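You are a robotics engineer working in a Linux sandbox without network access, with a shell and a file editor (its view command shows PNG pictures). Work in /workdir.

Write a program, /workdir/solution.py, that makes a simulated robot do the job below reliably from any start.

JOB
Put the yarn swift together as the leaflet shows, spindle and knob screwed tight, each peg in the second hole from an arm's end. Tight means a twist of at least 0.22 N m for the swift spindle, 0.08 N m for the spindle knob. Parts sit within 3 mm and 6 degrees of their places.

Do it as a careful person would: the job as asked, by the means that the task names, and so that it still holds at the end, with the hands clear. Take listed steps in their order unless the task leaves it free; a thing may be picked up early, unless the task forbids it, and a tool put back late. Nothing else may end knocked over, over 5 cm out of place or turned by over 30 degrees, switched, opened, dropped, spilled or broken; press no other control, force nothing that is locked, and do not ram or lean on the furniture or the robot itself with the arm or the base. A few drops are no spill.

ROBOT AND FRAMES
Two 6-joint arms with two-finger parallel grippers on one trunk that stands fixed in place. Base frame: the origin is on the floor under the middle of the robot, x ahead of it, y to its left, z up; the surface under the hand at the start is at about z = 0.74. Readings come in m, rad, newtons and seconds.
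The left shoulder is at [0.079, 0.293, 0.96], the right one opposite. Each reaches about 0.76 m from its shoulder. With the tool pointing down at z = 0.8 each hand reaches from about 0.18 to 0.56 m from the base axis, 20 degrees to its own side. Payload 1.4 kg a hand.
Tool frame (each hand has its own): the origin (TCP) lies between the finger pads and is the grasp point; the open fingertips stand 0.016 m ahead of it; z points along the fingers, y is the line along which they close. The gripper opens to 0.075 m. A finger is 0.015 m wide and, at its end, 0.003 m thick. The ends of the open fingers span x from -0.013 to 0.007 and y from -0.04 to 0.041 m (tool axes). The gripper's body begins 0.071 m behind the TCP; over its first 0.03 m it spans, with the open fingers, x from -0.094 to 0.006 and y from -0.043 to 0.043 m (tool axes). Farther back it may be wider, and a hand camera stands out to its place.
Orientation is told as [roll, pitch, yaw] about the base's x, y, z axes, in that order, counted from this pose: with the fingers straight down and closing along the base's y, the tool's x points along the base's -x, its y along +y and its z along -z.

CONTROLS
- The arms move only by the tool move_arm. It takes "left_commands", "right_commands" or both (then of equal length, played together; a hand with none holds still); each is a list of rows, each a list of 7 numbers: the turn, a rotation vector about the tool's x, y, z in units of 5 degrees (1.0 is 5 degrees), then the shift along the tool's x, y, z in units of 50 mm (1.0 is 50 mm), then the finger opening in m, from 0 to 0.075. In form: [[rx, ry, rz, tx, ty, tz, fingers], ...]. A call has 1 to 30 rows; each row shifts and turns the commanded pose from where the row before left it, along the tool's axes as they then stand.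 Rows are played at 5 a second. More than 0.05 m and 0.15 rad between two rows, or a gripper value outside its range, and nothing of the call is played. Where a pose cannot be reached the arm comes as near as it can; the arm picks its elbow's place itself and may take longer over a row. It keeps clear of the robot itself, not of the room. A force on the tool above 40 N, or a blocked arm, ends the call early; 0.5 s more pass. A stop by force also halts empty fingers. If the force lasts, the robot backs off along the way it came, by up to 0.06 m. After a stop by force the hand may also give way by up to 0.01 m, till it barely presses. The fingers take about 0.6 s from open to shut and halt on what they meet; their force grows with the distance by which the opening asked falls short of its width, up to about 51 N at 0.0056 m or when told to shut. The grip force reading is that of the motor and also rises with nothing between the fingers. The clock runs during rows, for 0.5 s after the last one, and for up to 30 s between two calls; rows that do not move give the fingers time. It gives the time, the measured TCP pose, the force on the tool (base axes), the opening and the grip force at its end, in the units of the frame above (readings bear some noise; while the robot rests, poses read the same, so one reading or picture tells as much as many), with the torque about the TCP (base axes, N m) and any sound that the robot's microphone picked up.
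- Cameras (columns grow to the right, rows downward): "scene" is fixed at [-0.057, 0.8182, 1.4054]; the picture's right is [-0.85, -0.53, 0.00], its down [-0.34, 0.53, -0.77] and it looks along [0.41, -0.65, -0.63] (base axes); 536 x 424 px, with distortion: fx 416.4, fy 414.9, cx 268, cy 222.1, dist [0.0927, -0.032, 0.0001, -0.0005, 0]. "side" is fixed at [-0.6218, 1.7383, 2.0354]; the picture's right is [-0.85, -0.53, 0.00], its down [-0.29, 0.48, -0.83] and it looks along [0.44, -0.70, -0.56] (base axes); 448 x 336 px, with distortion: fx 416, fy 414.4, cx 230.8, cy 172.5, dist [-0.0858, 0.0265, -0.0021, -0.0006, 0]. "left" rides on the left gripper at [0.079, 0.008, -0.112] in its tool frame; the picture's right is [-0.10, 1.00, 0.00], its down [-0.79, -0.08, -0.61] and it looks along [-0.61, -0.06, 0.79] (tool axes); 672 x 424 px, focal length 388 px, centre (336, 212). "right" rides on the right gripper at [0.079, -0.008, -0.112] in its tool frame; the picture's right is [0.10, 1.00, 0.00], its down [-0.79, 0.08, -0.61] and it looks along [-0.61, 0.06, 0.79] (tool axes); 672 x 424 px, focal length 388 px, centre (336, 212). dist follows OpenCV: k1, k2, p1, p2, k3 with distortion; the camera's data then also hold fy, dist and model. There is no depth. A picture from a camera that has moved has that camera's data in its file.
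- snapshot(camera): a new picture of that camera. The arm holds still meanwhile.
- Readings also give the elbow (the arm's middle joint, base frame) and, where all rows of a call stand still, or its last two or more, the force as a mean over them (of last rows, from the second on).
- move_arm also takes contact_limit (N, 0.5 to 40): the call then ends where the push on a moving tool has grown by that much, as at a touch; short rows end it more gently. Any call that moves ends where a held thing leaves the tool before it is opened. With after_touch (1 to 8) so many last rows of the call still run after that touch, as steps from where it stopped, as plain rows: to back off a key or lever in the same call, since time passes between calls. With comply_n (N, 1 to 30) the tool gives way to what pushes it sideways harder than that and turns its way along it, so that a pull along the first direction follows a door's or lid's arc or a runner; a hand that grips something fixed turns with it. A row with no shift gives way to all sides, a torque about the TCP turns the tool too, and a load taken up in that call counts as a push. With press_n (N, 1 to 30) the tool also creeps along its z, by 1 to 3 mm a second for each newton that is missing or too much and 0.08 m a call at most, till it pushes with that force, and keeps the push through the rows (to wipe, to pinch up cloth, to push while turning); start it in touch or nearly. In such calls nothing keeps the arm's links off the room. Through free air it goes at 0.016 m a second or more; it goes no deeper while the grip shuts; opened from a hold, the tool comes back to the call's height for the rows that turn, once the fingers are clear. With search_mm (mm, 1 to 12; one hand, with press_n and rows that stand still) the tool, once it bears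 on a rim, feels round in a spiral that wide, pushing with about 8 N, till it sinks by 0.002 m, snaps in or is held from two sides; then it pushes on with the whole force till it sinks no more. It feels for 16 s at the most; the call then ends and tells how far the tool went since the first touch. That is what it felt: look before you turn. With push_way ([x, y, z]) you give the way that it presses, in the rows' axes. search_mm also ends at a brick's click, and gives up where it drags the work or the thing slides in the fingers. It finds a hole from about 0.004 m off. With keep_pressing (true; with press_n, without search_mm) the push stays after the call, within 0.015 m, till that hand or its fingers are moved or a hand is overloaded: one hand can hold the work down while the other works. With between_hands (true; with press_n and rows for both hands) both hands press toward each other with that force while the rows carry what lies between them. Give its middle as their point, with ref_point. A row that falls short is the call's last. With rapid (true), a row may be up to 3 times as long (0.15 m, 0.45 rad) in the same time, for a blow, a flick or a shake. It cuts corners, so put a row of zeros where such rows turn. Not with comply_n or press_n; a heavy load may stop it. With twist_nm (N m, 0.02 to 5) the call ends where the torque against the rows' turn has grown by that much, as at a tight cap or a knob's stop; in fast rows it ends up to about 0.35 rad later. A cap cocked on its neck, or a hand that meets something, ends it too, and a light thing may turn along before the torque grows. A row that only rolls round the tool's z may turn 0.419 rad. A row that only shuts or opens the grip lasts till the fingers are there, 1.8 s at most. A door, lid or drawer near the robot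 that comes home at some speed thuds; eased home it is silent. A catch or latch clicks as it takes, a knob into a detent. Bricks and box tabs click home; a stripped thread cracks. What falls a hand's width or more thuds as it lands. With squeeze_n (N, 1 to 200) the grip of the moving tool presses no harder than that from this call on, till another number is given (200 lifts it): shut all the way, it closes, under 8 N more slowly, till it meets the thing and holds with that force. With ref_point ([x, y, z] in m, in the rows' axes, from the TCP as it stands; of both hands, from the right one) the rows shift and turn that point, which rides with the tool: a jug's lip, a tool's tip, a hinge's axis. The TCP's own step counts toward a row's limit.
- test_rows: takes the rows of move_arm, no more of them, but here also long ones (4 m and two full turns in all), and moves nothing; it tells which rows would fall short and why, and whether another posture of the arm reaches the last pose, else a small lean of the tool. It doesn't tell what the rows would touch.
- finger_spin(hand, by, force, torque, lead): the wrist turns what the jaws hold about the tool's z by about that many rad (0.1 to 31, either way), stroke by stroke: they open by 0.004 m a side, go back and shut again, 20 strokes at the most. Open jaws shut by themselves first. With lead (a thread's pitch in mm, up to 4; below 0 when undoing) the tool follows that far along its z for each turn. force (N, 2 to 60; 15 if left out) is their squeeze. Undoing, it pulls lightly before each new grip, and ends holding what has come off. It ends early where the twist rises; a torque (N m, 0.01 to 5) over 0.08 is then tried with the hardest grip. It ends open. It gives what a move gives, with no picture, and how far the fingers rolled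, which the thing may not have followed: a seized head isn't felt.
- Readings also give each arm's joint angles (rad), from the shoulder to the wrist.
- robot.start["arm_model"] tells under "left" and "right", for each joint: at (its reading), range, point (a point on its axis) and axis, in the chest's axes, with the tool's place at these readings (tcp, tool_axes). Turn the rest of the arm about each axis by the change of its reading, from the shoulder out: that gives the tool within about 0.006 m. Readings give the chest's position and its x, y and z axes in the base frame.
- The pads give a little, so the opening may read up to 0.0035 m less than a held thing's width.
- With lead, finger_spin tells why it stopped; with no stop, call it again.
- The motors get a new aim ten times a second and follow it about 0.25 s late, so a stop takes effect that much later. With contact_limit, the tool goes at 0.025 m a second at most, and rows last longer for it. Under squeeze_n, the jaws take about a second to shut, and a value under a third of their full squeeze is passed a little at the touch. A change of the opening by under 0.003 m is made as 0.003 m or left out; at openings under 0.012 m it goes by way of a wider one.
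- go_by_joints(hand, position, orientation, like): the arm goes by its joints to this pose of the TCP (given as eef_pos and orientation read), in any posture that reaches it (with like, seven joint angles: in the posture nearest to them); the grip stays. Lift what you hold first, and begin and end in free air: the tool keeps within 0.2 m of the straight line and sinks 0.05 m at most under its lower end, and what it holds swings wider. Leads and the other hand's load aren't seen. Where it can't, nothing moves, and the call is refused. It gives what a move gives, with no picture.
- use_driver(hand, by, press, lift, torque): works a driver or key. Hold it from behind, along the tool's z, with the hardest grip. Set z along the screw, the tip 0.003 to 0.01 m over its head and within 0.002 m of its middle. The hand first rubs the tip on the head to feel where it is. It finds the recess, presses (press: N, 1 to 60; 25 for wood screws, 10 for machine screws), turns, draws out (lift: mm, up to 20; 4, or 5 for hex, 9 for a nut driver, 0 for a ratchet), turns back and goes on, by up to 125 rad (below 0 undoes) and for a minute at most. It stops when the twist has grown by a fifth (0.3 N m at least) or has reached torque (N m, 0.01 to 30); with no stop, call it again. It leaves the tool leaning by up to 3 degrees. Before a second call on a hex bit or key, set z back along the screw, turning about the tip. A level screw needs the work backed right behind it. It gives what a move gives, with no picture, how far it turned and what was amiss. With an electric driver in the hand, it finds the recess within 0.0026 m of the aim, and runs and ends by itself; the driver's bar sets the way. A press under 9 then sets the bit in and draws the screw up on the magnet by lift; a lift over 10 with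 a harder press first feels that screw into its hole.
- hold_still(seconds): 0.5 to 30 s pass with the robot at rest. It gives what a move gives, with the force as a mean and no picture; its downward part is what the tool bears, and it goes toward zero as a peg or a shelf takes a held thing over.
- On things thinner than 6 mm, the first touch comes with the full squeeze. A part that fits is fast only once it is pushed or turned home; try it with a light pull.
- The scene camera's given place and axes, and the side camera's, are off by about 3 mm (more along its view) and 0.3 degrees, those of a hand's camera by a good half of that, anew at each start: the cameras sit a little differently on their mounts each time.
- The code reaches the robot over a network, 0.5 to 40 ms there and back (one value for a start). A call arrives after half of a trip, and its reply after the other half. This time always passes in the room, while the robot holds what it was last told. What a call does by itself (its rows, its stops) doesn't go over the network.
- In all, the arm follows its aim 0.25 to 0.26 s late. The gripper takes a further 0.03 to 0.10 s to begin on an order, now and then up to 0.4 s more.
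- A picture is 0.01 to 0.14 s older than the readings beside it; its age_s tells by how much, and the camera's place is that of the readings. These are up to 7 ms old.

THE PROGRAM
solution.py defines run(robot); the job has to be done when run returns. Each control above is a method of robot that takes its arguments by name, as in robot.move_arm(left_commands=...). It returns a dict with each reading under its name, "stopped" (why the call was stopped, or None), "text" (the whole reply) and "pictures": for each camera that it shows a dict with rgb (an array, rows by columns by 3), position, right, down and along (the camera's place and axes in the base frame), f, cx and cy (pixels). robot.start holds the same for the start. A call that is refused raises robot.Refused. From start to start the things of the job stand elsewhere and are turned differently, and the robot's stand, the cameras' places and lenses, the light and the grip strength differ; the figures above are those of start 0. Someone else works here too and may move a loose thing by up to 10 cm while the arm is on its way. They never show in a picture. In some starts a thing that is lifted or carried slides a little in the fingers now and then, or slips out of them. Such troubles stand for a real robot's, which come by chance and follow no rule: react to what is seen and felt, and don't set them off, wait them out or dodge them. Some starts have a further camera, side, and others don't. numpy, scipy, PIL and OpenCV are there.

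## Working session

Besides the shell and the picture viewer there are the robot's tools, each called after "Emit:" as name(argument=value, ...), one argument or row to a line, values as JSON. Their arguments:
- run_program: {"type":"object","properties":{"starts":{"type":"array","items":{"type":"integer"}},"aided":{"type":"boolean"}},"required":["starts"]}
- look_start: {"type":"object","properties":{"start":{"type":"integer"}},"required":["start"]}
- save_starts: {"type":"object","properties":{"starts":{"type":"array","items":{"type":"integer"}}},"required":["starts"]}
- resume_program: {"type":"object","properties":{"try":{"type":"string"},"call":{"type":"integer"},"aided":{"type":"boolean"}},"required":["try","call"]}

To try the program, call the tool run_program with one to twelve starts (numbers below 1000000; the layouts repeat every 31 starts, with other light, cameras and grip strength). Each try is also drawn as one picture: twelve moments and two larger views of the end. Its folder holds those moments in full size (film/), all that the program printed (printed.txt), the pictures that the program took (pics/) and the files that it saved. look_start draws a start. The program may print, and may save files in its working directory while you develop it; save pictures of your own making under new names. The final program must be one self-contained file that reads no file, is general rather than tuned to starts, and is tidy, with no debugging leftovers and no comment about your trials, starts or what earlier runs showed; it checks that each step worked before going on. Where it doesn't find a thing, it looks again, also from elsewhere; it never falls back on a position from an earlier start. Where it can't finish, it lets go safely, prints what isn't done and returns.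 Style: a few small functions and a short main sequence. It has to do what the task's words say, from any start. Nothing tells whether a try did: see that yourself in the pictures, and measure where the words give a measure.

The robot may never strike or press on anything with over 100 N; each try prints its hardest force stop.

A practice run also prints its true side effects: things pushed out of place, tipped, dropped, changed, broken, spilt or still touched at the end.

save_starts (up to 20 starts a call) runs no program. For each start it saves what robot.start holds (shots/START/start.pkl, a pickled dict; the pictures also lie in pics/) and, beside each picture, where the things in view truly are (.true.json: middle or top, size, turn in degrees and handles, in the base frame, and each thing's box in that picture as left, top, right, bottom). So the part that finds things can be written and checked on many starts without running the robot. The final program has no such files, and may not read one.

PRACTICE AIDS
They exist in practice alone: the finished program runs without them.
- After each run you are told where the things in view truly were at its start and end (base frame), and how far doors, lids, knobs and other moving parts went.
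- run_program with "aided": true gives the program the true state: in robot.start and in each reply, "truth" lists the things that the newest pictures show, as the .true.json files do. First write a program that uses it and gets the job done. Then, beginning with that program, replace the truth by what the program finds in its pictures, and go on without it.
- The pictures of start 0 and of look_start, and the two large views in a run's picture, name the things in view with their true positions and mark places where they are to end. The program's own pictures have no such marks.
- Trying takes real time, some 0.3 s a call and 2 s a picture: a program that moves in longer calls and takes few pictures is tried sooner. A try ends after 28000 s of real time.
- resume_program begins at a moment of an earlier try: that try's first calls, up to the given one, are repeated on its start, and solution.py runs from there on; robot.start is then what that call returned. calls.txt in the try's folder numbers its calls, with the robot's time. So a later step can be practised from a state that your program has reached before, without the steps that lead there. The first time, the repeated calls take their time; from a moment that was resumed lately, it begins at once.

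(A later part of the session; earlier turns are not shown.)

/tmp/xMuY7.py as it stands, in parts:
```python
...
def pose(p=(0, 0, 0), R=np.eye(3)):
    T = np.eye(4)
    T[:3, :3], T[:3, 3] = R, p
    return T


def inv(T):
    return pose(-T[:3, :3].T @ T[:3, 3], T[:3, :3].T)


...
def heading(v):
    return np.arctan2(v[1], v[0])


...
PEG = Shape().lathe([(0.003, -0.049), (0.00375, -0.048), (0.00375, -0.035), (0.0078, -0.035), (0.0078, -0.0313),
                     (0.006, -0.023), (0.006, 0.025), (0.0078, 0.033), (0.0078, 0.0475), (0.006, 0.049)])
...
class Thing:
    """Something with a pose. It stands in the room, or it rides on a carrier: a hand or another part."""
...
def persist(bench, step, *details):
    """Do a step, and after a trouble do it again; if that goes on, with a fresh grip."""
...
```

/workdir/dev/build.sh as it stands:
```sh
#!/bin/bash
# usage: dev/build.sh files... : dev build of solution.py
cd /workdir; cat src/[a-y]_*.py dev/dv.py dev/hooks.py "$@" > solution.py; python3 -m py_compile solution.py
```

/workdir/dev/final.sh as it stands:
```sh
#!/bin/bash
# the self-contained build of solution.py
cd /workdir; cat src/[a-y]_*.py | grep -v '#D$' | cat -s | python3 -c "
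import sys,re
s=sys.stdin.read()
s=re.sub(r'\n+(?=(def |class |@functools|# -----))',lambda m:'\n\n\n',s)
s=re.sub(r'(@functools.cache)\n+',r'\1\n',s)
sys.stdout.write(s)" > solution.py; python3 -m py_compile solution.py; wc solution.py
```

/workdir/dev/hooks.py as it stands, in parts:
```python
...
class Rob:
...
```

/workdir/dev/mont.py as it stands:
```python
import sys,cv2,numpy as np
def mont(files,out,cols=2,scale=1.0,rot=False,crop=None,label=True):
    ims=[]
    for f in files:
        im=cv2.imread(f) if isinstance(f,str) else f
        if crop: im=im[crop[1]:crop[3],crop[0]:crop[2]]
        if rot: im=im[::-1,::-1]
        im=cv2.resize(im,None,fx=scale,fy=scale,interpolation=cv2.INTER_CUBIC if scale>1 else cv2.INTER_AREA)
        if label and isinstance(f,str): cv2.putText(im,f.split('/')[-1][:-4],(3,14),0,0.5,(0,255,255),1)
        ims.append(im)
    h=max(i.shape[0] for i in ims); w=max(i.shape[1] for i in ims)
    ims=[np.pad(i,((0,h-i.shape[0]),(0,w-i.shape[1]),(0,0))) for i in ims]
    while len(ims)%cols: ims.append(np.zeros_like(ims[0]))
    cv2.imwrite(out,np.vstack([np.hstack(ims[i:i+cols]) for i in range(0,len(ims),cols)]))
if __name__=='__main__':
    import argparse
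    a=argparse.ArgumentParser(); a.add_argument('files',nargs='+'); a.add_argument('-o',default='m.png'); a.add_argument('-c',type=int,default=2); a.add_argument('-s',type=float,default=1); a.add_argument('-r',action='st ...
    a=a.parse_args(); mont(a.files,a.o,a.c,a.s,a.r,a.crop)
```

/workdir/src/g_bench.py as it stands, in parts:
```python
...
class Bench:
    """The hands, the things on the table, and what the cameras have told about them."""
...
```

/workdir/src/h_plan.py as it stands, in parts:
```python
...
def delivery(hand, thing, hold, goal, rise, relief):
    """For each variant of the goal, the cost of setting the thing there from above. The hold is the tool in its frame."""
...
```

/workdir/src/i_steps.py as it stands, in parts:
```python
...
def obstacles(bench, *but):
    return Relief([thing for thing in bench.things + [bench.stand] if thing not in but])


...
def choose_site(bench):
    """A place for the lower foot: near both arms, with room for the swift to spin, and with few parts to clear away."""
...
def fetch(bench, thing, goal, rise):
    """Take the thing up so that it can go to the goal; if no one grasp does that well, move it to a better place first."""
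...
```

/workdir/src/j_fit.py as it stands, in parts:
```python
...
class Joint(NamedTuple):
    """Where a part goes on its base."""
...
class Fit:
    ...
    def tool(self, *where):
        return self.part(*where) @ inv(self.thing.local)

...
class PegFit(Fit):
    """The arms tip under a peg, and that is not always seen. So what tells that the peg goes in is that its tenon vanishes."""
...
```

Emit:
run_program(
  starts=[1218,1213,1216,1223],
  aided=true,
)

```text
start 1218: the program crashed; ended at 67 s after 40 calls; force stops 0; side effects: swift peg3 is still touched; picture: runs/057_start1218/film.png
truly, at the start (base frame, m): lower swift foot middle [0.393, 0.269, 0.752], turned 0.0 degrees; upper swift foot middle [0.446, 0.546, 0.752], turned -105.0 degrees; bearing ring middle [0.34, -0.11, 0.745], turned -61.0 degrees; swift arm middle [0.259, 0.524, 0.748], turned 70.0 degrees; swift arm middle [0.261, 0.011, 0.748], turned -87.0 degrees; yarn peg middle [0.464, -0.044, 0.805], turned -80.0 degrees; yarn peg middle [0.519, -0.034, 0.805], turned -80.0 degrees; yarn peg middle [0.473, -0.098, 0.805], turned -80.0 degrees; yarn peg middle [0.529, -0.088, 0.805], turned -80.0 degrees; swift spindle middle [0.471, 0.131, 0.757], turned 28.0 degrees; spindle knob middle [0.507, 0.21, 0.751], turned 6.0 degrees; red t-shirt middle [0.395, -0.569, 0.742], its own corners (two of the hem, then the upper outer ends) [[0.178, -0.437, 0.742], [0.204, -0.737, 0.743], [0.516, -0.79, 0.743], [0.476, -0.331, 0.743]], the middle of its top edge [0.574, -0.554, 0.742], 100% lying open; peg block middle [0.489, -0.024, 0.755], turned -80.0 degrees; leaflet middle [0.7, 0.315, 0.873], turned -94.0 degrees
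truly, at the end (base frame, m): lower swift foot middle [0.393, 0.269, 0.752], turned 0.0 degrees; upper swift foot middle [0.446, 0.546, 0.752], turned -105.0 degrees; bearing ring middle [0.34, -0.11, 0.745], turned -61.0 degrees; swift arm middle [0.259, 0.524, 0.748], turned 70.0 degrees; swift arm middle [0.261, 0.011, 0.748], turned -87.0 degrees; yarn peg middle [0.463, -0.042, 0.805], turned -80.0 degrees; yarn peg middle [0.518, -0.033, 0.805], turned -80.0 degrees; yarn peg middle [0.371, -0.076, 0.888], turned -121.0 degrees; yarn peg middle [0.528, -0.087, 0.805], turned -80.0 degrees; swift spindle middle [0.471, 0.131, 0.757], turned 28.0 degrees; spindle knob middle [0.507, 0.21, 0.751], turned 6.0 degrees; peg block middle [0.488, -0.023, 0.755], turned -80.0 degrees; red t-shirt middle [0.395, -0.569, 0.742], its own corners (two of the hem, then the upper outer ends) [[0.178, -0.437, 0.742], [0.204, -0.737, 0.743], [0.516, -0.79, 0.743], [0.476, -0.331, 0.743]], the middle of its top edge [0.574, -0.554, 0.742], 100% lying open
set down: stands True lost False [ 0.38 -0.07  0.79] [[0.375, -0.078, 0.789]]
looked: stands True lost False [ 0.38 -0.07  0.79]
taken again left 0.0145 [ 0.38 -0.07  0.89] [[0.371, -0.076, 0.888]]
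Traceback (most recent call last):
  File "solution.py", line 2610, in run
    fit=PegFit(B,hand,joint); a=fit.tool((0,0,-1000*joint.entry)); hand.mishaps.append(a)
  File "solution.py", line 1913, in __init__
    goal = best_variant(bench, hand, raised(joint.base.T @ joint.seat, joint.rest), joint.entry + 0.02)
  File "solution.py", line 1631, in best_variant
    raise Trouble(f"the {thing.name} can't be brought to its place as it is held")
<run_path>.Trouble: the peg can't be brought to its place as it is held

start 1213: the program crashed; ended at 86 s after 43 calls; force stops 0; side effects: swift peg2 is still touched; picture: runs/057_start1213/film.png
truly, at the start (base frame, m): lower swift foot middle [0.528, 0.172, 0.752], turned 28.0 degrees; upper swift foot middle [0.522, 0.358, 0.752], turned -4.0 degrees; bearing ring middle [0.658, -0.151, 0.745], turned -104.0 degrees; swift arm middle [0.284, 0.308, 0.748], turned -84.0 degrees; swift arm middle [0.32, -0.137, 0.748], turned -82.0 degrees; yarn peg middle [0.463, -0.199, 0.805], turned -87.0 degrees; yarn peg middle [0.519, -0.196, 0.805], turned -87.0 degrees; yarn peg middle [0.466, -0.253, 0.805], turned -87.0 degrees; yarn peg middle [0.522, -0.251, 0.805], turned -87.0 degrees; swift spindle middle [0.55, -0.071, 0.757], turned 166.0 degrees; spindle knob middle [0.499, 0.009, 0.751], turned 29.0 degrees; red t-shirt middle [0.445, -0.719, 0.742], its own corners (two of the hem, then the upper outer ends) [[0.228, -0.587, 0.742], [0.254, -0.887, 0.743], [0.566, -0.94, 0.743], [0.526, -0.481, 0.743]], the middle of its top edge [0.625, -0.704, 0.742], 100% lying open; peg block middle [0.491, -0.182, 0.755], turned -87.0 degrees
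truly, at the end (base frame, m): lower swift foot middle [0.528, 0.172, 0.752], turned 28.0 degrees; upper swift foot middle [0.522, 0.358, 0.752], turned -4.0 degrees; bearing ring middle [0.658, -0.151, 0.745], turned -104.0 degrees; swift arm middle [0.284, 0.308, 0.748], turned -84.0 degrees; swift arm middle [0.32, -0.137, 0.748], turned -82.0 degrees; yarn peg middle [0.463, -0.198, 0.805], turned -87.0 degrees; yarn peg middle [0.318, 0.51, 0.853], turned 42.0 degrees; yarn peg middle [0.466, -0.253, 0.805], turned -87.0 degrees; yarn peg middle [0.521, -0.25, 0.805], turned -87.0 degrees; swift spindle middle [0.55, -0.071, 0.757], turned 166.0 degrees; spindle knob middle [0.499, 0.009, 0.751], turned 29.0 degrees; red t-shirt middle [0.445, -0.719, 0.742], its own corners (two of the hem, then the upper outer ends) [[0.228, -0.587, 0.742], [0.254, -0.887, 0.743], [0.566, -0.94, 0.743], [0.526, -0.481, 0.743]], the middle of its top edge [0.625, -0.704, 0.742], 100% lying open
set down: stands False lost False [0.32 0.52 0.75] [[0.32, 0.511, 0.748]]
looked: stands False lost False [0.32 0.51 0.75]
taken again left 0.0109 [0.32 0.51 0.85] [[0.318, 0.51, 0.853]]
Traceback (most recent call last):
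  File "solution.py", line 2610, in run
    fit=PegFit(B,hand,joint); a=fit.tool((0,0,-1000*joint.entry)); hand.mishaps.append(a)
  File "solution.py", line 1913, in __init__
    goal = best_variant(bench, hand, raised(joint.base.T @ joint.seat, joint.rest), joint.entry + 0.02)
  File "solution.py", line 1631, in best_variant
    raise Trouble(f"the {thing.name} can't be brought to its place as it is held")
<run_path>.Trouble: the peg can't be brought to its place as it is held

start 1216: the program crashed; ended at 86 s after 44 calls; force stops 0; side effects: swift peg1 is still touched; picture: runs/057_start1216/film.png
truly, at the start (base frame, m): lower swift foot middle [0.386, 0.078, 0.752], turned -5.0 degrees; upper swift foot middle [0.471, 0.327, 0.752], turned 145.0 degrees; bearing ring middle [0.353, -0.047, 0.745], turned -10.0 degrees; swift arm middle [0.239, 0.341, 0.748], turned -82.0 degrees; swift arm middle [0.252, -0.179, 0.748], turned -98.0 degrees; yarn peg middle [0.443, -0.252, 0.805], turned -65.0 degrees; yarn peg middle [0.494, -0.228, 0.805], turned -65.0 degrees; yarn peg middle [0.467, -0.302, 0.805], turned -65.0 degrees; yarn peg middle [0.517, -0.278, 0.805], turned -65.0 degrees; swift spindle middle [0.498, -0.083, 0.757], turned -15.0 degrees; spindle knob middle [0.565, -0.011, 0.751], turned -7.0 degrees; red t-shirt middle [0.395, -0.769, 0.742], its own corners (two of the hem, then the upper outer ends) [[0.178, -0.637, 0.742], [0.204, -0.937, 0.743], [0.516, -0.99, 0.743], [0.476, -0.531, 0.743]], the middle of its top edge [0.575, -0.754, 0.742], 100% lying open; peg block middle [0.462, -0.227, 0.755], turned -65.0 degrees
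truly, at the end (base frame, m): lower swift foot middle [0.386, 0.078, 0.752], turned -5.0 degrees; upper swift foot middle [0.471, 0.327, 0.752], turned 145.0 degrees; bearing ring middle [0.353, -0.047, 0.745], turned -10.0 degrees; swift arm middle [0.239, 0.341, 0.748], turned -82.0 degrees; swift arm middle [0.252, -0.179, 0.748], turned -98.0 degrees; yarn peg middle [0.464, 0.444, 0.848], turned 36.0 degrees; yarn peg middle [0.493, -0.227, 0.805], turned -66.0 degrees; yarn peg middle [0.464, -0.3, 0.805], turned -66.0 degrees; yarn peg middle [0.515, -0.277, 0.805], turned -66.0 degrees; swift spindle middle [0.498, -0.083, 0.757], turned -15.0 degrees; spindle knob middle [0.565, -0.011, 0.751], turned -7.0 degrees; red t-shirt middle [0.395, -0.769, 0.742], its own corners (two of the hem, then the upper outer ends) [[0.178, -0.637, 0.742], [0.204, -0.937, 0.743], [0.516, -0.99, 0.743], [0.476, -0.531, 0.743]], the middle of its top edge [0.575, -0.754, 0.742], 100% lying open
set down: stands False lost False [0.47 0.45 0.75] [[0.469, 0.451, 0.748]]
looked: stands False lost False [0.47 0.45 0.75]
taken again left 0.0109 [0.46 0.44 0.85] [[0.464, 0.444, 0.848]]
Traceback (most recent call last):
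  File "solution.py", line 2610, in run
    fit=PegFit(B,hand,joint); a=fit.tool((0,0,-1000*joint.entry)); hand.mishaps.append(a)
  File "solution.py", line 1913, in __init__
    goal = best_variant(bench, hand, raised(joint.base.T @ joint.seat, joint.rest), joint.entry + 0.02)
  File "solution.py", line 1631, in best_variant
    raise Trouble(f"the {thing.name} can't be brought to its place as it is held")
<run_path>.Trouble: the peg can't be brought to its place as it is held

start 1223: the program crashed; ended at 101 s after 45 calls; force stops 0; side effects: swift peg4 is still touched; picture: runs/057_start1223/film.png
truly, at the start (base frame, m): lower swift foot middle [0.489, 0.229, 0.752], turned 96.0 degrees; upper swift foot middle [0.369, 0.254, 0.752], turned -90.0 degrees; bearing ring middle [0.573, -0.101, 0.745], turned -175.0 degrees; swift arm middle [0.304, 0.247, 0.748], turned -92.0 degrees; swift arm middle [0.216, -0.074, 0.748], turned -90.0 degrees; yarn peg middle [0.383, -0.19, 0.805], turned -114.0 degrees; yarn peg middle [0.434, -0.213, 0.805], turned -114.0 degrees; yarn peg middle [0.36, -0.24, 0.805], turned -114.0 degrees; yarn peg middle [0.411, -0.263, 0.805], turned -114.0 degrees; swift spindle middle [0.525, -0.122, 0.757], turned -61.0 degrees; spindle knob middle [0.449, -0.012, 0.751], turned 46.0 degrees; peg block middle [0.414, -0.188, 0.755], turned -114.0 degrees; red t-shirt middle [0.395, -0.769, 0.742], its own corners (two of the hem, then the upper outer ends) [[0.178, -0.637, 0.742], [0.204, -0.937, 0.743], [0.516, -0.99, 0.743], [0.476, -0.531, 0.743]], the middle of its top edge [0.575, -0.754, 0.742], 100% lying open
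truly, at the end (base frame, m): lower swift foot middle [0.489, 0.229, 0.752], turned 96.0 degrees; upper swift foot middle [0.369, 0.254, 0.752], turned -90.0 degrees; bearing ring middle [0.573, -0.101, 0.745], turned -175.0 degrees; swift arm middle [0.304, 0.247, 0.748], turned -92.0 degrees; swift arm middle [0.216, -0.074, 0.748], turned -90.0 degrees; yarn peg middle [0.383, -0.19, 0.805], turned -114.0 degrees; yarn peg middle [0.434, -0.213, 0.805], turned -114.0 degrees; yarn peg middle [0.36, -0.24, 0.805], turned -114.0 degrees; yarn peg middle [0.518, -0.027, 0.886], turned -106.0 degrees; swift spindle middle [0.525, -0.122, 0.757], turned -61.0 degrees; spindle knob middle [0.449, -0.012, 0.751], turned 46.0 degrees; leaflet middle [0.724, 0.067, 0.873], turned -88.0 degrees; peg block middle [0.414, -0.188, 0.755], turned -114.0 degrees; red t-shirt middle [0.395, -0.769, 0.742], its own corners (two of the hem, then the upper outer ends) [[0.178, -0.637, 0.742], [0.204, -0.937, 0.743], [0.516, -0.99, 0.743], [0.476, -0.531, 0.743]], the middle of its top edge [0.575, -0.754, 0.742], 100% lying open
the left arm was stopped: stopped in row 4 (left hand): the arm was blocked; the commanded pose is now the measured one; trying again
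set down: stands True lost False [ 0.52 -0.03  0.79] [[0.527, -0.03, 0.789]]
looked: stands True lost False [ 0.52 -0.03  0.79]
taken again left 0.0124 [ 0.51 -0.03  0.89] [[0.518, -0.027, 0.886]]
Traceback (most recent call last):
  File "solution.py", line 2610, in run
    fit=PegFit(B,hand,joint); a=fit.tool((0,0,-1000*joint.entry)); hand.mishaps.append(a)
  File "solution.py", line 1913, in __init__
    goal = best_variant(bench, hand, raised(joint.base.T @ joint.seat, joint.rest), joint.entry + 0.02)
  File "solution.py", line 1631, in best_variant
    raise Trouble(f"the {thing.name} can't be brought to its place as it is held")
<run_path>.Trouble: the peg can't be brought to its place as it is held
```

```bash
cd /workdir; cat > dev/onend.py <<'E'
# development only: a forced miss changes the direction of the next try
def run(robot):
    B=Bench(Rob(robot)); persist(B,survey)
    B.site=choose_site(B)
    peg=B.pegs[0]; goal=pose([0.42,0.43,0.857])
    hand=persist(B,lambda B:fetch(B,peg,goal,0.03))
    joint=Joint(Thing('base',PEG,pose([0.42,0.43,0.814])),pose(Z*0.043),0.014,-0.049,male=True)
    for k in range(3):
        a=PegFit(B,hand,joint).tool((0,0,-1000*joint.entry)); hand.mishaps.append(a)
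        print('try',k,'yaw',np.degrees(heading(a[:3,1])).round(),a[:3,3].round(3),'costs',delivery(hand,peg,inv(peg.local),goal,0.034,obstacles(B,peg)).round(1).tolist() if not k else '')
E
dev/build.sh dev/onend.py
```

```text
(no output)
```

Emit:
run_program(
  starts=[1218],
  aided=true,
)

```text
start 1218: the program ran to its end; ended at 44 s after 20 calls; force stops 0; side effects: swift peg1 is still touched; picture: runs/058_start1218/film.png
truly, at the start (base frame, m): lower swift foot middle [0.393, 0.269, 0.752], turned 0.0 degrees; upper swift foot middle [0.446, 0.546, 0.752], turned -105.0 degrees; bearing ring middle [0.34, -0.11, 0.745], turned -61.0 degrees; swift arm middle [0.259, 0.524, 0.748], turned 70.0 degrees; swift arm middle [0.261, 0.011, 0.748], turned -87.0 degrees; yarn peg middle [0.464, -0.044, 0.805], turned -80.0 degrees; yarn peg middle [0.519, -0.034, 0.805], turned -80.0 degrees; yarn peg middle [0.473, -0.098, 0.805], turned -80.0 degrees; yarn peg middle [0.529, -0.088, 0.805], turned -80.0 degrees; swift spindle middle [0.471, 0.131, 0.757], turned 28.0 degrees; spindle knob middle [0.507, 0.21, 0.751], turned 6.0 degrees; red t-shirt middle [0.395, -0.569, 0.742], its own corners (two of the hem, then the upper outer ends) [[0.178, -0.437, 0.742], [0.204, -0.737, 0.743], [0.516, -0.79, 0.743], [0.476, -0.331, 0.743]], the middle of its top edge [0.574, -0.554, 0.742], 100% lying open; peg block middle [0.489, -0.024, 0.755], turned -80.0 degrees; leaflet middle [0.7, 0.315, 0.873], turned -94.0 degrees
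truly, at the end (base frame, m): lower swift foot middle [0.393, 0.269, 0.752], turned 0.0 degrees; upper swift foot middle [0.446, 0.546, 0.752], turned -105.0 degrees; bearing ring middle [0.34, -0.11, 0.745], turned -61.0 degrees; swift arm middle [0.259, 0.524, 0.748], turned 70.0 degrees; swift arm middle [0.261, 0.011, 0.748], turned -87.0 degrees; yarn peg middle [0.461, -0.042, 0.83], turned -80.0 degrees; yarn peg middle [0.518, -0.033, 0.805], turned -80.0 degrees; yarn peg middle [0.472, -0.097, 0.805], turned -80.0 degrees; yarn peg middle [0.527, -0.088, 0.805], turned -80.0 degrees; swift spindle middle [0.471, 0.131, 0.757], turned 28.0 degrees; spindle knob middle [0.507, 0.21, 0.751], turned 6.0 degrees; peg block middle [0.488, -0.023, 0.755], turned -80.0 degrees; red t-shirt middle [0.395, -0.569, 0.742], its own corners (two of the hem, then the upper outer ends) [[0.178, -0.437, 0.742], [0.204, -0.737, 0.743], [0.516, -0.79, 0.743], [0.476, -0.331, 0.743]], the middle of its top edge [0.574, -0.554, 0.742], 100% lying open; leaflet middle [0.7, 0.315, 0.873], turned -94.0 degrees
try 0 yaw 169.0 [0.42 0.42 0.87] costs [1.0, 0.9, 0.9, 0.9, 1.0, 1.2, 33.7, inf, inf, inf, inf, inf, inf, inf, inf, inf, inf, 1.8, 1.0, 0.9, 0.9, 0.9, 1.0, 1.0]
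try 1 yaw 64.0 [0.41 0.43 0.87] costs 
try 2 yaw 139.0 [0.42 0.43 0.87] costs
```

```bash
cd /workdir; dev/final.sh; diff bak/solution_056.py solution.py; awk 'length>130' solution.py | wc -l; cp solution.py bak/solution_059.py; cp -r src bak/src_059
```

```text
  2428  14968 118001 solution.py
871a872,875
> def stands(thing):
>     return thing.name in ("peg", "spindle") and not lies(thing)
> 
> 
1074c1078
<         if thing.name in ("peg", "spindle") and thing.p[2] and not lies(thing):
---
>         if stands(thing) and thing.p[2]:
1331a1336,1340
> def wariness(hand, poses):
>     """The cost of coming near poses of the tool at which something has gone wrong."""
>     return sum(3 * (np.linalg.norm((poses - T)[:, :3] * [1, 1, 1, 25], axis=(1, 2)) < 0.7) for T in hand.mishaps)
> 
> 
1343,1344c1352
<             for T in hand.mishaps:
<                 total += 3 * (np.linalg.norm((poses - T)[:, :3] * [1, 1, 1, 25], axis=(1, 2)) < 0.7)
---
>             total += wariness(hand, poses)
1619c1627,1628
<     return variants(thing, goal)[costs.argmin()]
---
>     goals = variants(thing, goal)
>     return goals[np.argmin(costs + wariness(hand, goals @ inv(thing.local)))]
1631c1640,1641
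<     bench.belief.put(thing, levelled(thing.T, rest_for(thing)), play(thing) * [3, 3, 2, 1.5, 1.5, 3])
---
>     rest = pose(Z * goal[2, 3]) if stands(thing) else rest_for(thing)
>     bench.belief.put(thing, levelled(thing.T, rest), play(thing) * [3, 3, 2, 1.5, 1.5, 3])
1821,1822c1831
<         stays = thing.name in ("peg", "spindle") and not lies(thing)
<         if total < 6 + 3 * relays or stays and hand or not put_aside(bench, thing, goal, rise, total - 1.5):
---
>         if total < 6 + 3 * relays or stands(thing) and hand or not put_aside(bench, thing, goal, rise, total - 1.5):
2124a2134
>     hand.mishaps.append(fit.tool((0, 0, -1000 * joint.entry)))
0
```

Emit:
run_program(
  starts=[1218,1224,1225,1226,1227,1228,1229,1230,1231,1232,1233],
  aided=false,
)

```text
start 1218: the program ran to its end; ended at 691 s after 520 calls; force stops 0; side effects: none; picture: runs/059_start1218/film.png
truly, at the start (base frame, m): lower swift foot middle [0.393, 0.269, 0.752], turned 0.0 degrees; upper swift foot middle [0.446, 0.546, 0.752], turned -105.0 degrees; bearing ring middle [0.34, -0.11, 0.745], turned -61.0 degrees; swift arm middle [0.259, 0.524, 0.748], turned 70.0 degrees; swift arm middle [0.261, 0.011, 0.748], turned -87.0 degrees; yarn peg middle [0.464, -0.044, 0.805], turned -80.0 degrees; yarn peg middle [0.519, -0.034, 0.805], turned -80.0 degrees; yarn peg middle [0.473, -0.098, 0.805], turned -80.0 degrees; yarn peg middle [0.529, -0.088, 0.805], turned -80.0 degrees; swift spindle middle [0.471, 0.131, 0.757], turned 28.0 degrees; spindle knob middle [0.507, 0.21, 0.751], turned 6.0 degrees; red t-shirt middle [0.395, -0.569, 0.742], its own corners (two of the hem, then the upper outer ends) [[0.178, -0.437, 0.742], [0.204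, -0.737, 0.743], [0.516, -0.79, 0.743], [0.476, -0.331, 0.743]], the middle of its top edge [0.574, -0.554, 0.742], 100% lying open; peg block middle [0.489, -0.024, 0.755], turned -80.0 degrees; leaflet middle [0.7, 0.315, 0.873], turned -94.0 degrees
truly, at the end (base frame, m): lower swift foot middle [0.399, 0.298, 0.752], turned -1.0 degrees; upper swift foot middle [0.399, 0.298, 0.752], turned -90.0 degrees; bearing ring middle [0.399, 0.298, 0.801], turned -152.0 degrees; swift arm middle [0.399, 0.297, 0.814], turned 90.0 degrees; swift arm middle [0.399, 0.297, 0.814], turned 0.0 degrees; yarn peg middle [0.401, 0.157, 0.857], turned -17.0 degrees; yarn peg middle [0.539, 0.299, 0.857], turned -101.0 degrees; yarn peg middle [0.259, 0.296, 0.857], turned -105.0 degrees; yarn peg middle [0.398, 0.437, 0.857], turned -44.0 degrees; swift spindle middle [0.399, 0.298, 0.789], turned 100.0 degrees; spindle knob middle [0.399, 0.298, 0.835], turned 167.0 degrees; red t-shirt middle [0.395, -0.569, 0.742], its own corners (two of the hem, then the upper outer ends) [[0.178, -0.437, 0.742], [0.204, -0.737, 0.743], [0.516, -0.79, 0.743], [0.476, -0.331, 0.743]], the middle of its top edge [0.574, -0.554, 0.742], 100% lying open
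The yarn swift is together.

start 1224: the program ran to its end; ended at 818 s after 615 calls; force stops 0; side effects: none; picture: runs/059_start1224/film.png
truly, at the start (base frame, m): lower swift foot middle [0.465, 0.299, 0.752], turned 7.0 degrees; upper swift foot middle [0.467, 0.554, 0.752], turned 91.0 degrees; bearing ring middle [0.416, 0.149, 0.745], turned 109.0 degrees; swift arm middle [0.324, 0.545, 0.748], turned 115.0 degrees; swift arm middle [0.332, 0.035, 0.748], turned -92.0 degrees; yarn peg middle [0.46, -0.044, 0.805], turned -97.0 degrees; yarn peg middle [0.515, -0.051, 0.805], turned -97.0 degrees; yarn peg middle [0.453, -0.099, 0.805], turned -97.0 degrees; yarn peg middle [0.508, -0.106, 0.805], turned -97.0 degrees; swift spindle middle [0.524, 0.018, 0.795], turned -97.0 degrees; spindle knob middle [0.576, 0.153, 0.751], turned 24.0 degrees; red t-shirt middle [0.445, -0.569, 0.742], its own corners (two of the hem, then the upper outer ends) [[0.228, -0.437, 0.742], [0.254, -0.737, 0.743], [0.566, -0.79, 0.743], [0.526, -0.331, 0.743]], the middle of its top edge [0.624, -0.554, 0.742], 100% lying open; peg block middle [0.489, -0.033, 0.755], turned -97.0 degrees
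truly, at the end (base frame, m): lower swift foot middle [0.383, 0.192, 0.752], turned 60.0 degrees; upper swift foot middle [0.383, 0.192, 0.752], turned -29.0 degrees; bearing ring middle [0.383, 0.192, 0.801], turned 14.0 degrees; swift arm middle [0.383, 0.192, 0.814], turned -27.0 degrees; swift arm middle [0.383, 0.192, 0.814], turned 63.0 degrees; yarn peg middle [0.446, 0.317, 0.857], turned -86.0 degrees; yarn peg middle [0.508, 0.129, 0.857], turned -72.0 degrees; yarn peg middle [0.321, 0.067, 0.857], turned -57.0 degrees; yarn peg middle [0.258, 0.255, 0.857], turned -64.0 degrees; swift spindle middle [0.383, 0.192, 0.789], turned -29.0 degrees; spindle knob middle [0.383, 0.192, 0.835], turned -17.0 degrees; red t-shirt middle [0.445, -0.569, 0.742], its own corners (two of the hem, then the upper outer ends) [[0.228, -0.437, 0.742], [0.254, -0.737, 0.743], [0.566, -0.79, 0.743], [0.526, -0.331, 0.743]], the middle of its top edge [0.624, -0.554, 0.742], 100% lying open
the left arm was stopped: stopped in row 6 (left hand): the held thing left the tool; the commanded pose is now the measured one; trying again
The yarn swift is together.

start 1225: the program ran to its end; ended at 751 s after 553 calls; force stops 0; side effects: none; picture: runs/059_start1225/film.png
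truly, at the start (base frame, m): lower swift foot middle [0.564, 0.101, 0.752], turned -13.0 degrees; upper swift foot middle [0.564, 0.333, 0.752], turned -180.0 degrees; bearing ring middle [0.328, 0.217, 0.745], turned -84.0 degrees; swift arm middle [0.388, 0.326, 0.748], turned -89.0 degrees; swift arm middle [0.341, -0.126, 0.748], turned -91.0 degrees; yarn peg middle [0.46, -0.197, 0.805], turned -79.0 degrees; yarn peg middle [0.514, -0.186, 0.805], turned -79.0 degrees; yarn peg middle [0.47, -0.251, 0.805], turned -79.0 degrees; yarn peg middle [0.525, -0.24, 0.805], turned -79.0 degrees; swift spindle middle [0.58, -0.083, 0.758], turned 5.0 degrees; spindle knob middle [0.561, -0.011, 0.751], turned -33.0 degrees; red t-shirt middle [0.495, -0.72, 0.742], its own corners (two of the hem, then the upper outer ends) [[0.277, -0.587, 0.742], [0.304, -0.887, 0.743], [0.616, -0.94, 0.743], [0.575, -0.481, 0.743]], the middle of its top edge [0.674, -0.704, 0.742], 100% lying open; peg block middle [0.484, -0.176, 0.755], turned -79.0 degrees
truly, at the end (base frame, m): lower swift foot middle [0.407, 0.14, 0.752], turned -96.0 degrees; upper swift foot middle [0.407, 0.14, 0.752], turned 174.0 degrees; bearing ring middle [0.407, 0.14, 0.801], turned 148.0 degrees; swift arm middle [0.407, 0.14, 0.814], turned 176.0 degrees; swift arm middle [0.407, 0.14, 0.814], turned -94.0 degrees; yarn peg middle [0.267, 0.15, 0.857], turned -17.0 degrees; yarn peg middle [0.417, 0.28, 0.857], turned 9.0 degrees; yarn peg middle [0.397, 0.0, 0.857], turned -41.0 degrees; yarn peg middle [0.547, 0.13, 0.857], turned -86.0 degrees; swift spindle middle [0.407, 0.14, 0.789], turned -170.0 degrees; spindle knob middle [0.407, 0.14, 0.835], turned 22.0 degrees; red t-shirt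 middle [0.495, -0.72, 0.742], its own corners (two of the hem, then the upper outer ends) [[0.277, -0.587, 0.742], [0.304, -0.887, 0.743], [0.616, -0.94, 0.743], [0.575, -0.481, 0.743]], the middle of its top edge [0.674, -0.704, 0.742], 100% lying open
The yarn swift is together.

start 1226: the program ran to its end; ended at 656 s after 528 calls; force stops 0; side effects: none; picture: runs/059_start1226/film.png
truly, at the start (base frame, m): lower swift foot middle [0.332, 0.231, 0.752], turned -1.0 degrees; upper swift foot middle [0.481, 0.509, 0.752], turned 179.0 degrees; bearing ring middle [0.566, 0.32, 0.745], turned 154.0 degrees; swift arm middle [0.225, 0.497, 0.748], turned -99.0 degrees; swift arm middle [0.241, -0.016, 0.748], turned -76.0 degrees; yarn peg middle [0.383, -0.028, 0.805], turned -117.0 degrees; yarn peg middle [0.433, -0.054, 0.805], turned -117.0 degrees; yarn peg middle [0.358, -0.077, 0.805], turned -117.0 degrees; yarn peg middle [0.408, -0.103, 0.805], turned -117.0 degrees; swift spindle middle [0.465, 0.009, 0.795], turned -117.0 degrees; spindle knob middle [0.554, 0.142, 0.751], turned -9.0 degrees; red t-shirt middle [0.395, -0.619, 0.742], its own corners (two of the hem, then the upper outer ends) [[0.178, -0.487, 0.742], [0.204, -0.787, 0.743], [0.516, -0.84, 0.743], [0.476, -0.381, 0.743]], the middle of its top edge [0.574, -0.604, 0.742], 100% lying open; peg block middle [0.415, -0.027, 0.755], turned -117.0 degrees; leaflet middle [0.734, 0.23, 0.873], turned -90.0 degrees
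truly, at the end (base frame, m): lower swift foot middle [0.387, 0.211, 0.752], turned 44.0 degrees; upper swift foot middle [0.387, 0.211, 0.752], turned 134.0 degrees; bearing ring middle [0.387, 0.211, 0.801], turned 170.0 degrees; swift arm middle [0.386, 0.211, 0.814], turned 131.0 degrees; swift arm middle [0.386, 0.211, 0.814], turned 42.0 degrees; yarn peg middle [0.491, 0.305, 0.857], turned 164.0 degrees; yarn peg middle [0.478, 0.106, 0.857], turned -79.0 degrees; yarn peg middle [0.282, 0.118, 0.857], turned -109.0 degrees; yarn peg middle [0.295, 0.317, 0.857], turned -3.0 degrees; swift spindle middle [0.387, 0.211, 0.789], turned -167.0 degrees; spindle knob middle [0.387, 0.211, 0.835], turned -10.0 degrees; red t-shirt middle [0.395, -0.619, 0.742], its own corners (two of the hem, then the upper outer ends) [[0.178, -0.487, 0.742], [0.204, -0.787, 0.743], [0.516, -0.84, 0.743], [0.476, -0.381, 0.743]], the middle of its top edge [0.574, -0.604, 0.742], 100% lying open
the lower arm is not where it was; trying again
The yarn swift is together.

start 1227: the program ran to its end; ended at 674 s after 505 calls; force stops 0; side effects: none; picture: runs/059_start1227/film.png
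truly, at the start (base frame, m): lower swift foot middle [0.357, 0.18, 0.752], turned -2.0 degrees; upper swift foot middle [0.417, 0.399, 0.752], turned -57.0 degrees; bearing ring middle [0.495, -0.162, 0.745], turned 56.0 degrees; swift arm middle [0.234, 0.445, 0.748], turned -102.0 degrees; swift arm middle [0.272, -0.103, 0.748], turned -81.0 degrees; yarn peg middle [0.364, -0.151, 0.805], turned -92.0 degrees; yarn peg middle [0.42, -0.153, 0.805], turned -92.0 degrees; yarn peg middle [0.362, -0.206, 0.805], turned -92.0 degrees; yarn peg middle [0.418, -0.208, 0.805], turned -92.0 degrees; swift spindle middle [0.485, -0.032, 0.757], turned 153.0 degrees; spindle knob middle [0.474, 0.078, 0.751], turned -2.0 degrees; red t-shirt middle [0.395, -0.67, 0.742], its own corners (two of the hem, then the upper outer ends) [[0.177, -0.537, 0.742], [0.204, -0.837, 0.743], [0.516, -0.89, 0.743], [0.475, -0.431, 0.743]], the middle of its top edge [0.574, -0.654, 0.742], 100% lying open; peg block middle [0.393, -0.137, 0.755], turned -92.0 degrees
truly, at the end (base frame, m): lower swift foot middle [0.39, 0.206, 0.752], turned -4.0 degrees; upper swift foot middle [0.39, 0.206, 0.752], turned -93.0 degrees; bearing ring middle [0.39, 0.206, 0.801], turned 22.0 degrees; swift arm middle [0.39, 0.206, 0.814], turned 83.0 degrees; swift arm middle [0.39, 0.206, 0.814], turned -7.0 degrees; yarn peg middle [0.529, 0.188, 0.857], turned -101.0 degrees; yarn peg middle [0.372, 0.067, 0.857], turned -143.0 degrees; yarn peg middle [0.251, 0.224, 0.857], turned -110.0 degrees; yarn peg middle [0.408, 0.345, 0.857], turned 39.0 degrees; swift spindle middle [0.39, 0.206, 0.789], turned -144.0 degrees; spindle knob middle [0.39, 0.206, 0.835], turned 159.0 degrees; red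 t-shirt middle [0.395, -0.67, 0.742], its own corners (two of the hem, then the upper outer ends) [[0.177, -0.537, 0.742], [0.204, -0.837, 0.743], [0.516, -0.89, 0.743], [0.475, -0.431, 0.743]], the middle of its top edge [0.574, -0.654, 0.742], 100% lying open
The yarn swift is together.

start 1228: the program ran to its end; ended at 775 s after 557 calls; force stops 0; side effects: none; picture: runs/059_start1228/film.png
truly, at the start (base frame, m): lower swift foot middle [0.498, 0.132, 0.752], turned -4.0 degrees; upper swift foot middle [0.504, 0.338, 0.752], turned -102.0 degrees; bearing ring middle [0.294, 0.139, 0.745], turned -146.0 degrees; swift arm middle [0.292, 0.376, 0.748], turned -82.0 degrees; swift arm middle [0.289, -0.118, 0.748], turned -78.0 degrees; yarn peg middle [0.558, -0.139, 0.805], turned -79.0 degrees; yarn peg middle [0.612, -0.128, 0.805], turned -79.0 degrees; yarn peg middle [0.568, -0.193, 0.805], turned -79.0 degrees; yarn peg middle [0.623, -0.182, 0.805], turned -79.0 degrees; swift spindle middle [0.612, 0.019, 0.757], turned 34.0 degrees; spindle knob middle [0.507, 0.041, 0.751], turned -15.0 degrees; red t-shirt middle [0.445, -0.72, 0.742], its own corners (two of the hem, then the upper outer ends) [[0.227, -0.587, 0.742], [0.254, -0.887, 0.743], [0.566, -0.94, 0.743], [0.525, -0.481, 0.743]], the middle of its top edge [0.624, -0.704, 0.742], 100% lying open; peg block middle [0.582, -0.118, 0.755], turned -79.0 degrees
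truly, at the end (base frame, m): lower swift foot middle [0.385, 0.187, 0.752], turned 73.0 degrees; upper swift foot middle [0.385, 0.187, 0.752], turned 164.0 degrees; bearing ring middle [0.385, 0.188, 0.801], turned -179.0 degrees; swift arm middle [0.385, 0.187, 0.814], turned -16.0 degrees; swift arm middle [0.385, 0.187, 0.814], turned 74.0 degrees; yarn peg middle [0.519, 0.148, 0.857], turned 153.0 degrees; yarn peg middle [0.25, 0.226, 0.857], turned 144.0 degrees; yarn peg middle [0.423, 0.322, 0.857], turned 60.0 degrees; yarn peg middle [0.346, 0.053, 0.857], turned -106.0 degrees; swift spindle middle [0.385, 0.187, 0.789], turned -97.0 degrees; spindle knob middle [0.385, 0.187, 0.835], turned 179.0 degrees; red t-shirt middle [0.445, -0.72, 0.742], its own corners (two of the hem, then the upper outer ends) [[0.227, -0.587, 0.742], [0.254, -0.887, 0.743], [0.566, -0.94, 0.743], [0.525, -0.481, 0.743]], the middle of its top edge [0.624, -0.704, 0.742], 100% lying open
the left arm was stopped: stopped in row 1 (left hand): the held thing left the tool; the commanded pose is now the measured one; trying again
The yarn swift is together.

start 1229: the program ran to its end; ended at 936 s after 666 calls; force stops 0; side effects: none; picture: runs/059_start1229/film.png
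truly, at the start (base frame, m): lower swift foot middle [0.411, 0.145, 0.752], turned 1.0 degrees; upper swift foot middle [0.398, 0.37, 0.752], turned -119.0 degrees; bearing ring middle [0.517, 0.048, 0.745], turned 65.0 degrees; swift arm middle [0.204, 0.327, 0.748], turned -89.0 degrees; swift arm middle [0.27, -0.144, 0.748], turned -96.0 degrees; yarn peg middle [0.388, -0.17, 0.805], turned -78.0 degrees; yarn peg middle [0.442, -0.158, 0.805], turned -78.0 degrees; yarn peg middle [0.399, -0.224, 0.805], turned -78.0 degrees; yarn peg middle [0.454, -0.212, 0.805], turned -78.0 degrees; swift spindle middle [0.542, -0.066, 0.756], turned -95.0 degrees; spindle knob middle [0.368, 0.075, 0.751], turned -165.0 degrees; peg block middle [0.412, -0.149, 0.755], turned -78.0 degrees; red t-shirt middle [0.395, -0.72, 0.742], its own corners (two of the hem, then the upper outer ends) [[0.177, -0.587, 0.742], [0.204, -0.887, 0.743], [0.516, -0.94, 0.743], [0.475, -0.481, 0.743]], the middle of its top edge [0.574, -0.704, 0.742], 100% lying open; leaflet middle [0.702, 0.089, 0.873], turned -87.0 degrees
truly, at the end (base frame, m): lower swift foot middle [0.414, 0.154, 0.752], turned -1.0 degrees; upper swift foot middle [0.414, 0.154, 0.752], turned 90.0 degrees; bearing ring middle [0.415, 0.154, 0.801], turned 23.0 degrees; swift arm middle [0.414, 0.154, 0.814], turned 91.0 degrees; swift arm middle [0.414, 0.154, 0.814], turned 1.0 degrees; yarn peg middle [0.411, 0.294, 0.857], turned 47.0 degrees; yarn peg middle [0.274, 0.15, 0.857], turned -33.0 degrees; yarn peg middle [0.554, 0.157, 0.857], turned -100.0 degrees; yarn peg middle [0.418, 0.014, 0.857], turned -89.0 degrees; swift spindle middle [0.414, 0.154, 0.789], turned -12.0 degrees; spindle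 knob middle [0.414, 0.154, 0.835], turned -34.0 degrees; red t-shirt middle [0.395, -0.72, 0.742], its own corners (two of the hem, then the upper outer ends) [[0.177, -0.587, 0.742], [0.204, -0.887, 0.743], [0.516, -0.94, 0.743], [0.475, -0.481, 0.743]], the middle of its top edge [0.574, -0.704, 0.742], 100% lying open
the left arm was stopped: stopped in row 11 (left hand): the held thing left the tool; the commanded pose is now the measured one; trying again
the left arm was stopped: stopped in row 4 (left hand): the held thing left the tool; the commanded pose is now the measured one; trying again
the left arm was stopped: stopped in row 4 (left hand): the held thing left the tool; the commanded pose is now the measured one; trying again
The yarn swift is together.

start 1230: the program ran to its end; ended at 682 s after 517 calls; force stops 0; side effects: none; picture: runs/059_start1230/film.png
truly, at the start (base frame, m): lower swift foot middle [0.372, 0.103, 0.752], turned 2.0 degrees; upper swift foot middle [0.361, 0.341, 0.752], turned -96.0 degrees; bearing ring middle [0.497, 0.265, 0.745], turned -18.0 degrees; swift arm middle [0.258, 0.368, 0.748], turned 90.0 degrees; swift arm middle [0.292, -0.158, 0.748], turned -73.0 degrees; yarn peg middle [0.426, -0.231, 0.805], turned -93.0 degrees; yarn peg middle [0.482, -0.233, 0.805], turned -93.0 degrees; yarn peg middle [0.424, -0.286, 0.805], turned -93.0 degrees; yarn peg middle [0.48, -0.288, 0.805], turned -93.0 degrees; swift spindle middle [0.541, -0.116, 0.757], turned 103.0 degrees; spindle knob middle [0.474, -0.012, 0.751], turned -146.0 degrees; peg block middle [0.455, -0.217, 0.755], turned -93.0 degrees; red t-shirt middle [0.395, -0.77, 0.742], its own corners (two of the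 hem, then the upper outer ends) [[0.177, -0.637, 0.742], [0.204, -0.937, 0.743], [0.516, -0.99, 0.743], [0.475, -0.531, 0.743]], the middle of its top edge [0.574, -0.754, 0.742], 100% lying open
truly, at the end (base frame, m): lower swift foot middle [0.404, 0.089, 0.752], turned -2.0 degrees; upper swift foot middle [0.404, 0.089, 0.752], turned 89.0 degrees; bearing ring middle [0.404, 0.089, 0.801], turned -142.0 degrees; swift arm middle [0.404, 0.089, 0.814], turned -92.0 degrees; swift arm middle [0.404, 0.089, 0.814], turned -2.0 degrees; yarn peg middle [0.264, 0.094, 0.857], turned -60.0 degrees; yarn peg middle [0.399, -0.051, 0.857], turned -120.0 degrees; yarn peg middle [0.544, 0.084, 0.857], turned 10.0 degrees; yarn peg middle [0.409, 0.229, 0.857], turned -92.0 degrees; swift spindle middle [0.404, 0.089, 0.789], turned 65.0 degrees; spindle knob middle [0.404, 0.089, 0.835], turned 2.0 degrees; red t-shirt middle [0.395, -0.77, 0.742], its own corners (two of the hem, then the upper outer ends) [[0.177, -0.637, 0.742], [0.204, -0.937, 0.743], [0.516, -0.99, 0.743], [0.475, -0.531, 0.743]], the middle of its top edge [0.574, -0.754, 0.742], 100% lying open
The yarn swift is together.

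start 1231: the program ran to its end; ended at 703 s after 544 calls; force stops 0; side effects: none; picture: runs/059_start1231/film.png
truly, at the start (base frame, m): lower swift foot middle [0.489, 0.273, 0.752], turned -1.0 degrees; upper swift foot middle [0.508, 0.505, 0.752], turned 144.0 degrees; bearing ring middle [0.235, 0.166, 0.745], turned -32.0 degrees; swift arm middle [0.297, 0.532, 0.748], turned -94.0 degrees; swift arm middle [0.328, 0.031, 0.748], turned -81.0 degrees; yarn peg middle [0.456, -0.015, 0.805], turned -76.0 degrees; yarn peg middle [0.51, -0.002, 0.805], turned -76.0 degrees; yarn peg middle [0.469, -0.068, 0.805], turned -76.0 degrees; yarn peg middle [0.523, -0.055, 0.805], turned -76.0 degrees; swift spindle middle [0.543, 0.159, 0.757], turned 152.0 degrees; spindle knob middle [0.477, 0.186, 0.751], turned -76.0 degrees; red t-shirt middle [0.445, -0.569, 0.742], its own corners (two of the hem, then the upper outer ends) [[0.228, -0.437, 0.742], [0.254, -0.737, 0.743], [0.566, -0.79, 0.743], [0.526, -0.331, 0.743]], the middle of its top edge [0.624, -0.554, 0.742], 100% lying open; peg block middle [0.48, 0.006, 0.755], turned -76.0 degrees
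truly, at the end (base frame, m): lower swift foot middle [0.407, 0.29, 0.752], turned -11.0 degrees; upper swift foot middle [0.407, 0.29, 0.752], turned 80.0 degrees; bearing ring middle [0.407, 0.29, 0.801], turned -54.0 degrees; swift arm middle [0.407, 0.29, 0.814], turned -101.0 degrees; swift arm middle [0.407, 0.29, 0.814], turned -12.0 degrees; yarn peg middle [0.435, 0.428, 0.857], turned -12.0 degrees; yarn peg middle [0.544, 0.262, 0.857], turned -71.0 degrees; yarn peg middle [0.379, 0.153, 0.857], turned -148.0 degrees; yarn peg middle [0.27, 0.319, 0.857], turned 36.0 degrees; swift spindle middle [0.407, 0.29, 0.789], turned 75.0 degrees; spindle knob middle [0.407, 0.29, 0.835], turned 49.0 degrees; red t-shirt middle [0.445, -0.569, 0.742], its own corners (two of the hem, then the upper outer ends) [[0.228, -0.437, 0.742], [0.254, -0.737, 0.743], [0.566, -0.79, 0.743], [0.526, -0.331, 0.743]], the middle of its top edge [0.624, -0.554, 0.742], 100% lying open
the ring is not where it was; trying again
The yarn swift is together.

start 1232: the program ran to its end; ended at 714 s after 538 calls; force stops 0; side effects: none; picture: runs/059_start1232/film.png
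truly, at the start (base frame, m): lower swift foot middle [0.41, 0.291, 0.752], turned 0.0 degrees; upper swift foot middle [0.449, 0.519, 0.752], turned 115.0 degrees; bearing ring middle [0.546, 0.127, 0.745], turned 121.0 degrees; swift arm middle [0.266, 0.539, 0.748], turned 106.0 degrees; swift arm middle [0.297, 0.023, 0.748], turned -85.0 degrees; yarn peg middle [0.45, -0.064, 0.805], turned -56.0 degrees; yarn peg middle [0.496, -0.033, 0.805], turned -56.0 degrees; yarn peg middle [0.48, -0.11, 0.805], turned -56.0 degrees; yarn peg middle [0.527, -0.079, 0.805], turned -56.0 degrees; swift spindle middle [0.459, 0.135, 0.757], turned 142.0 degrees; spindle knob middle [0.395, 0.136, 0.751], turned -122.0 degrees; red t-shirt middle [0.395, -0.57, 0.742], its own corners (two of the hem, then the upper outer ends) [[0.177, -0.437, 0.742], [0.204, -0.737, 0.743], [0.516, -0.79, 0.743], [0.475, -0.331, 0.743]], the middle of its top edge [0.574, -0.554, 0.742], 100% lying open; peg block middle [0.465, -0.036, 0.755], turned -56.0 degrees; leaflet middle [0.719, 0.222, 0.873], turned -92.0 degrees
truly, at the end (base frame, m): lower swift foot middle [0.388, 0.27, 0.752], turned 77.0 degrees; upper swift foot middle [0.388, 0.27, 0.752], turned -12.0 degrees; bearing ring middle [0.388, 0.27, 0.801], turned 180.0 degrees; swift arm middle [0.388, 0.27, 0.814], turned -14.0 degrees; swift arm middle [0.388, 0.27, 0.814], turned -104.0 degrees; yarn peg middle [0.422, 0.406, 0.857], turned 16.0 degrees; yarn peg middle [0.524, 0.236, 0.857], turned -94.0 degrees; yarn peg middle [0.355, 0.134, 0.857], turned -72.0 degrees; yarn peg middle [0.252, 0.303, 0.857], turned 63.0 degrees; swift spindle middle [0.388, 0.27, 0.789], turned 86.0 degrees; spindle knob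 middle [0.388, 0.27, 0.835], turned -167.0 degrees; red t-shirt middle [0.395, -0.57, 0.742], its own corners (two of the hem, then the upper outer ends) [[0.177, -0.437, 0.742], [0.204, -0.737, 0.743], [0.516, -0.79, 0.743], [0.475, -0.331, 0.743]], the middle of its top edge [0.574, -0.554, 0.742], 100% lying open
The yarn swift is together.

start 1233: the program ran to its end; ended at 769 s after 572 calls; force stops 0; side effects: none; picture: runs/059_start1233/film.png
truly, at the start (base frame, m): lower swift foot middle [0.559, 0.291, 0.752], turned -167.0 degrees; upper swift foot middle [0.572, 0.561, 0.752], turned -84.0 degrees; bearing ring middle [0.542, 0.201, 0.745], turned -166.0 degrees; swift arm middle [0.324, 0.41, 0.748], turned -103.0 degrees; swift arm middle [0.368, -0.064, 0.748], turned -84.0 degrees; yarn peg middle [0.468, -0.076, 0.805], turned -81.0 degrees; yarn peg middle [0.524, -0.067, 0.805], turned -81.0 degrees; yarn peg middle [0.477, -0.13, 0.805], turned -81.0 degrees; yarn peg middle [0.532, -0.122, 0.805], turned -81.0 degrees; swift spindle middle [0.638, 0.163, 0.757], turned -44.0 degrees; spindle knob middle [0.564, 0.137, 0.751], turned 171.0 degrees; red t-shirt middle [0.495, -0.619, 0.742], its own corners (two of the hem, then the upper outer ends) [[0.278, -0.487, 0.742], [0.304, -0.787, 0.743], [0.616, -0.84, 0.743], [0.576, -0.381, 0.743]], the middle of its top edge [0.674, -0.604, 0.742], 100% lying open; peg block middle [0.494, -0.057, 0.755], turned -81.0 degrees
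truly, at the end (base frame, m): lower swift foot middle [0.398, 0.242, 0.752], turned -151.0 degrees; upper swift foot middle [0.398, 0.242, 0.752], turned 120.0 degrees; bearing ring middle [0.398, 0.242, 0.801], turned 21.0 degrees; swift arm middle [0.398, 0.242, 0.814], turned 118.0 degrees; swift arm middle [0.398, 0.242, 0.814], turned 29.0 degrees; yarn peg middle [0.521, 0.309, 0.857], turned -92.0 degrees; yarn peg middle [0.331, 0.365, 0.857], turned -92.0 degrees; yarn peg middle [0.275, 0.175, 0.857], turned -44.0 degrees; yarn peg middle [0.465, 0.119, 0.857], turned -96.0 degrees; swift spindle middle [0.398, 0.242, 0.789], turned 123.0 degrees; spindle knob middle [0.398, 0.242, 0.835], turned -88.0 degrees; red t-shirt middle [0.495, -0.619, 0.742], its own corners (two of the hem, then the upper outer ends) [[0.278, -0.487, 0.742], [0.304, -0.787, 0.743], [0.616, -0.84, 0.743], [0.576, -0.381, 0.743]], the middle of its top edge [0.674, -0.604, 0.742], 100% lying open
the lower foot is not where it was; trying again
the spindle is not where it was; trying again
The yarn swift is together.
```

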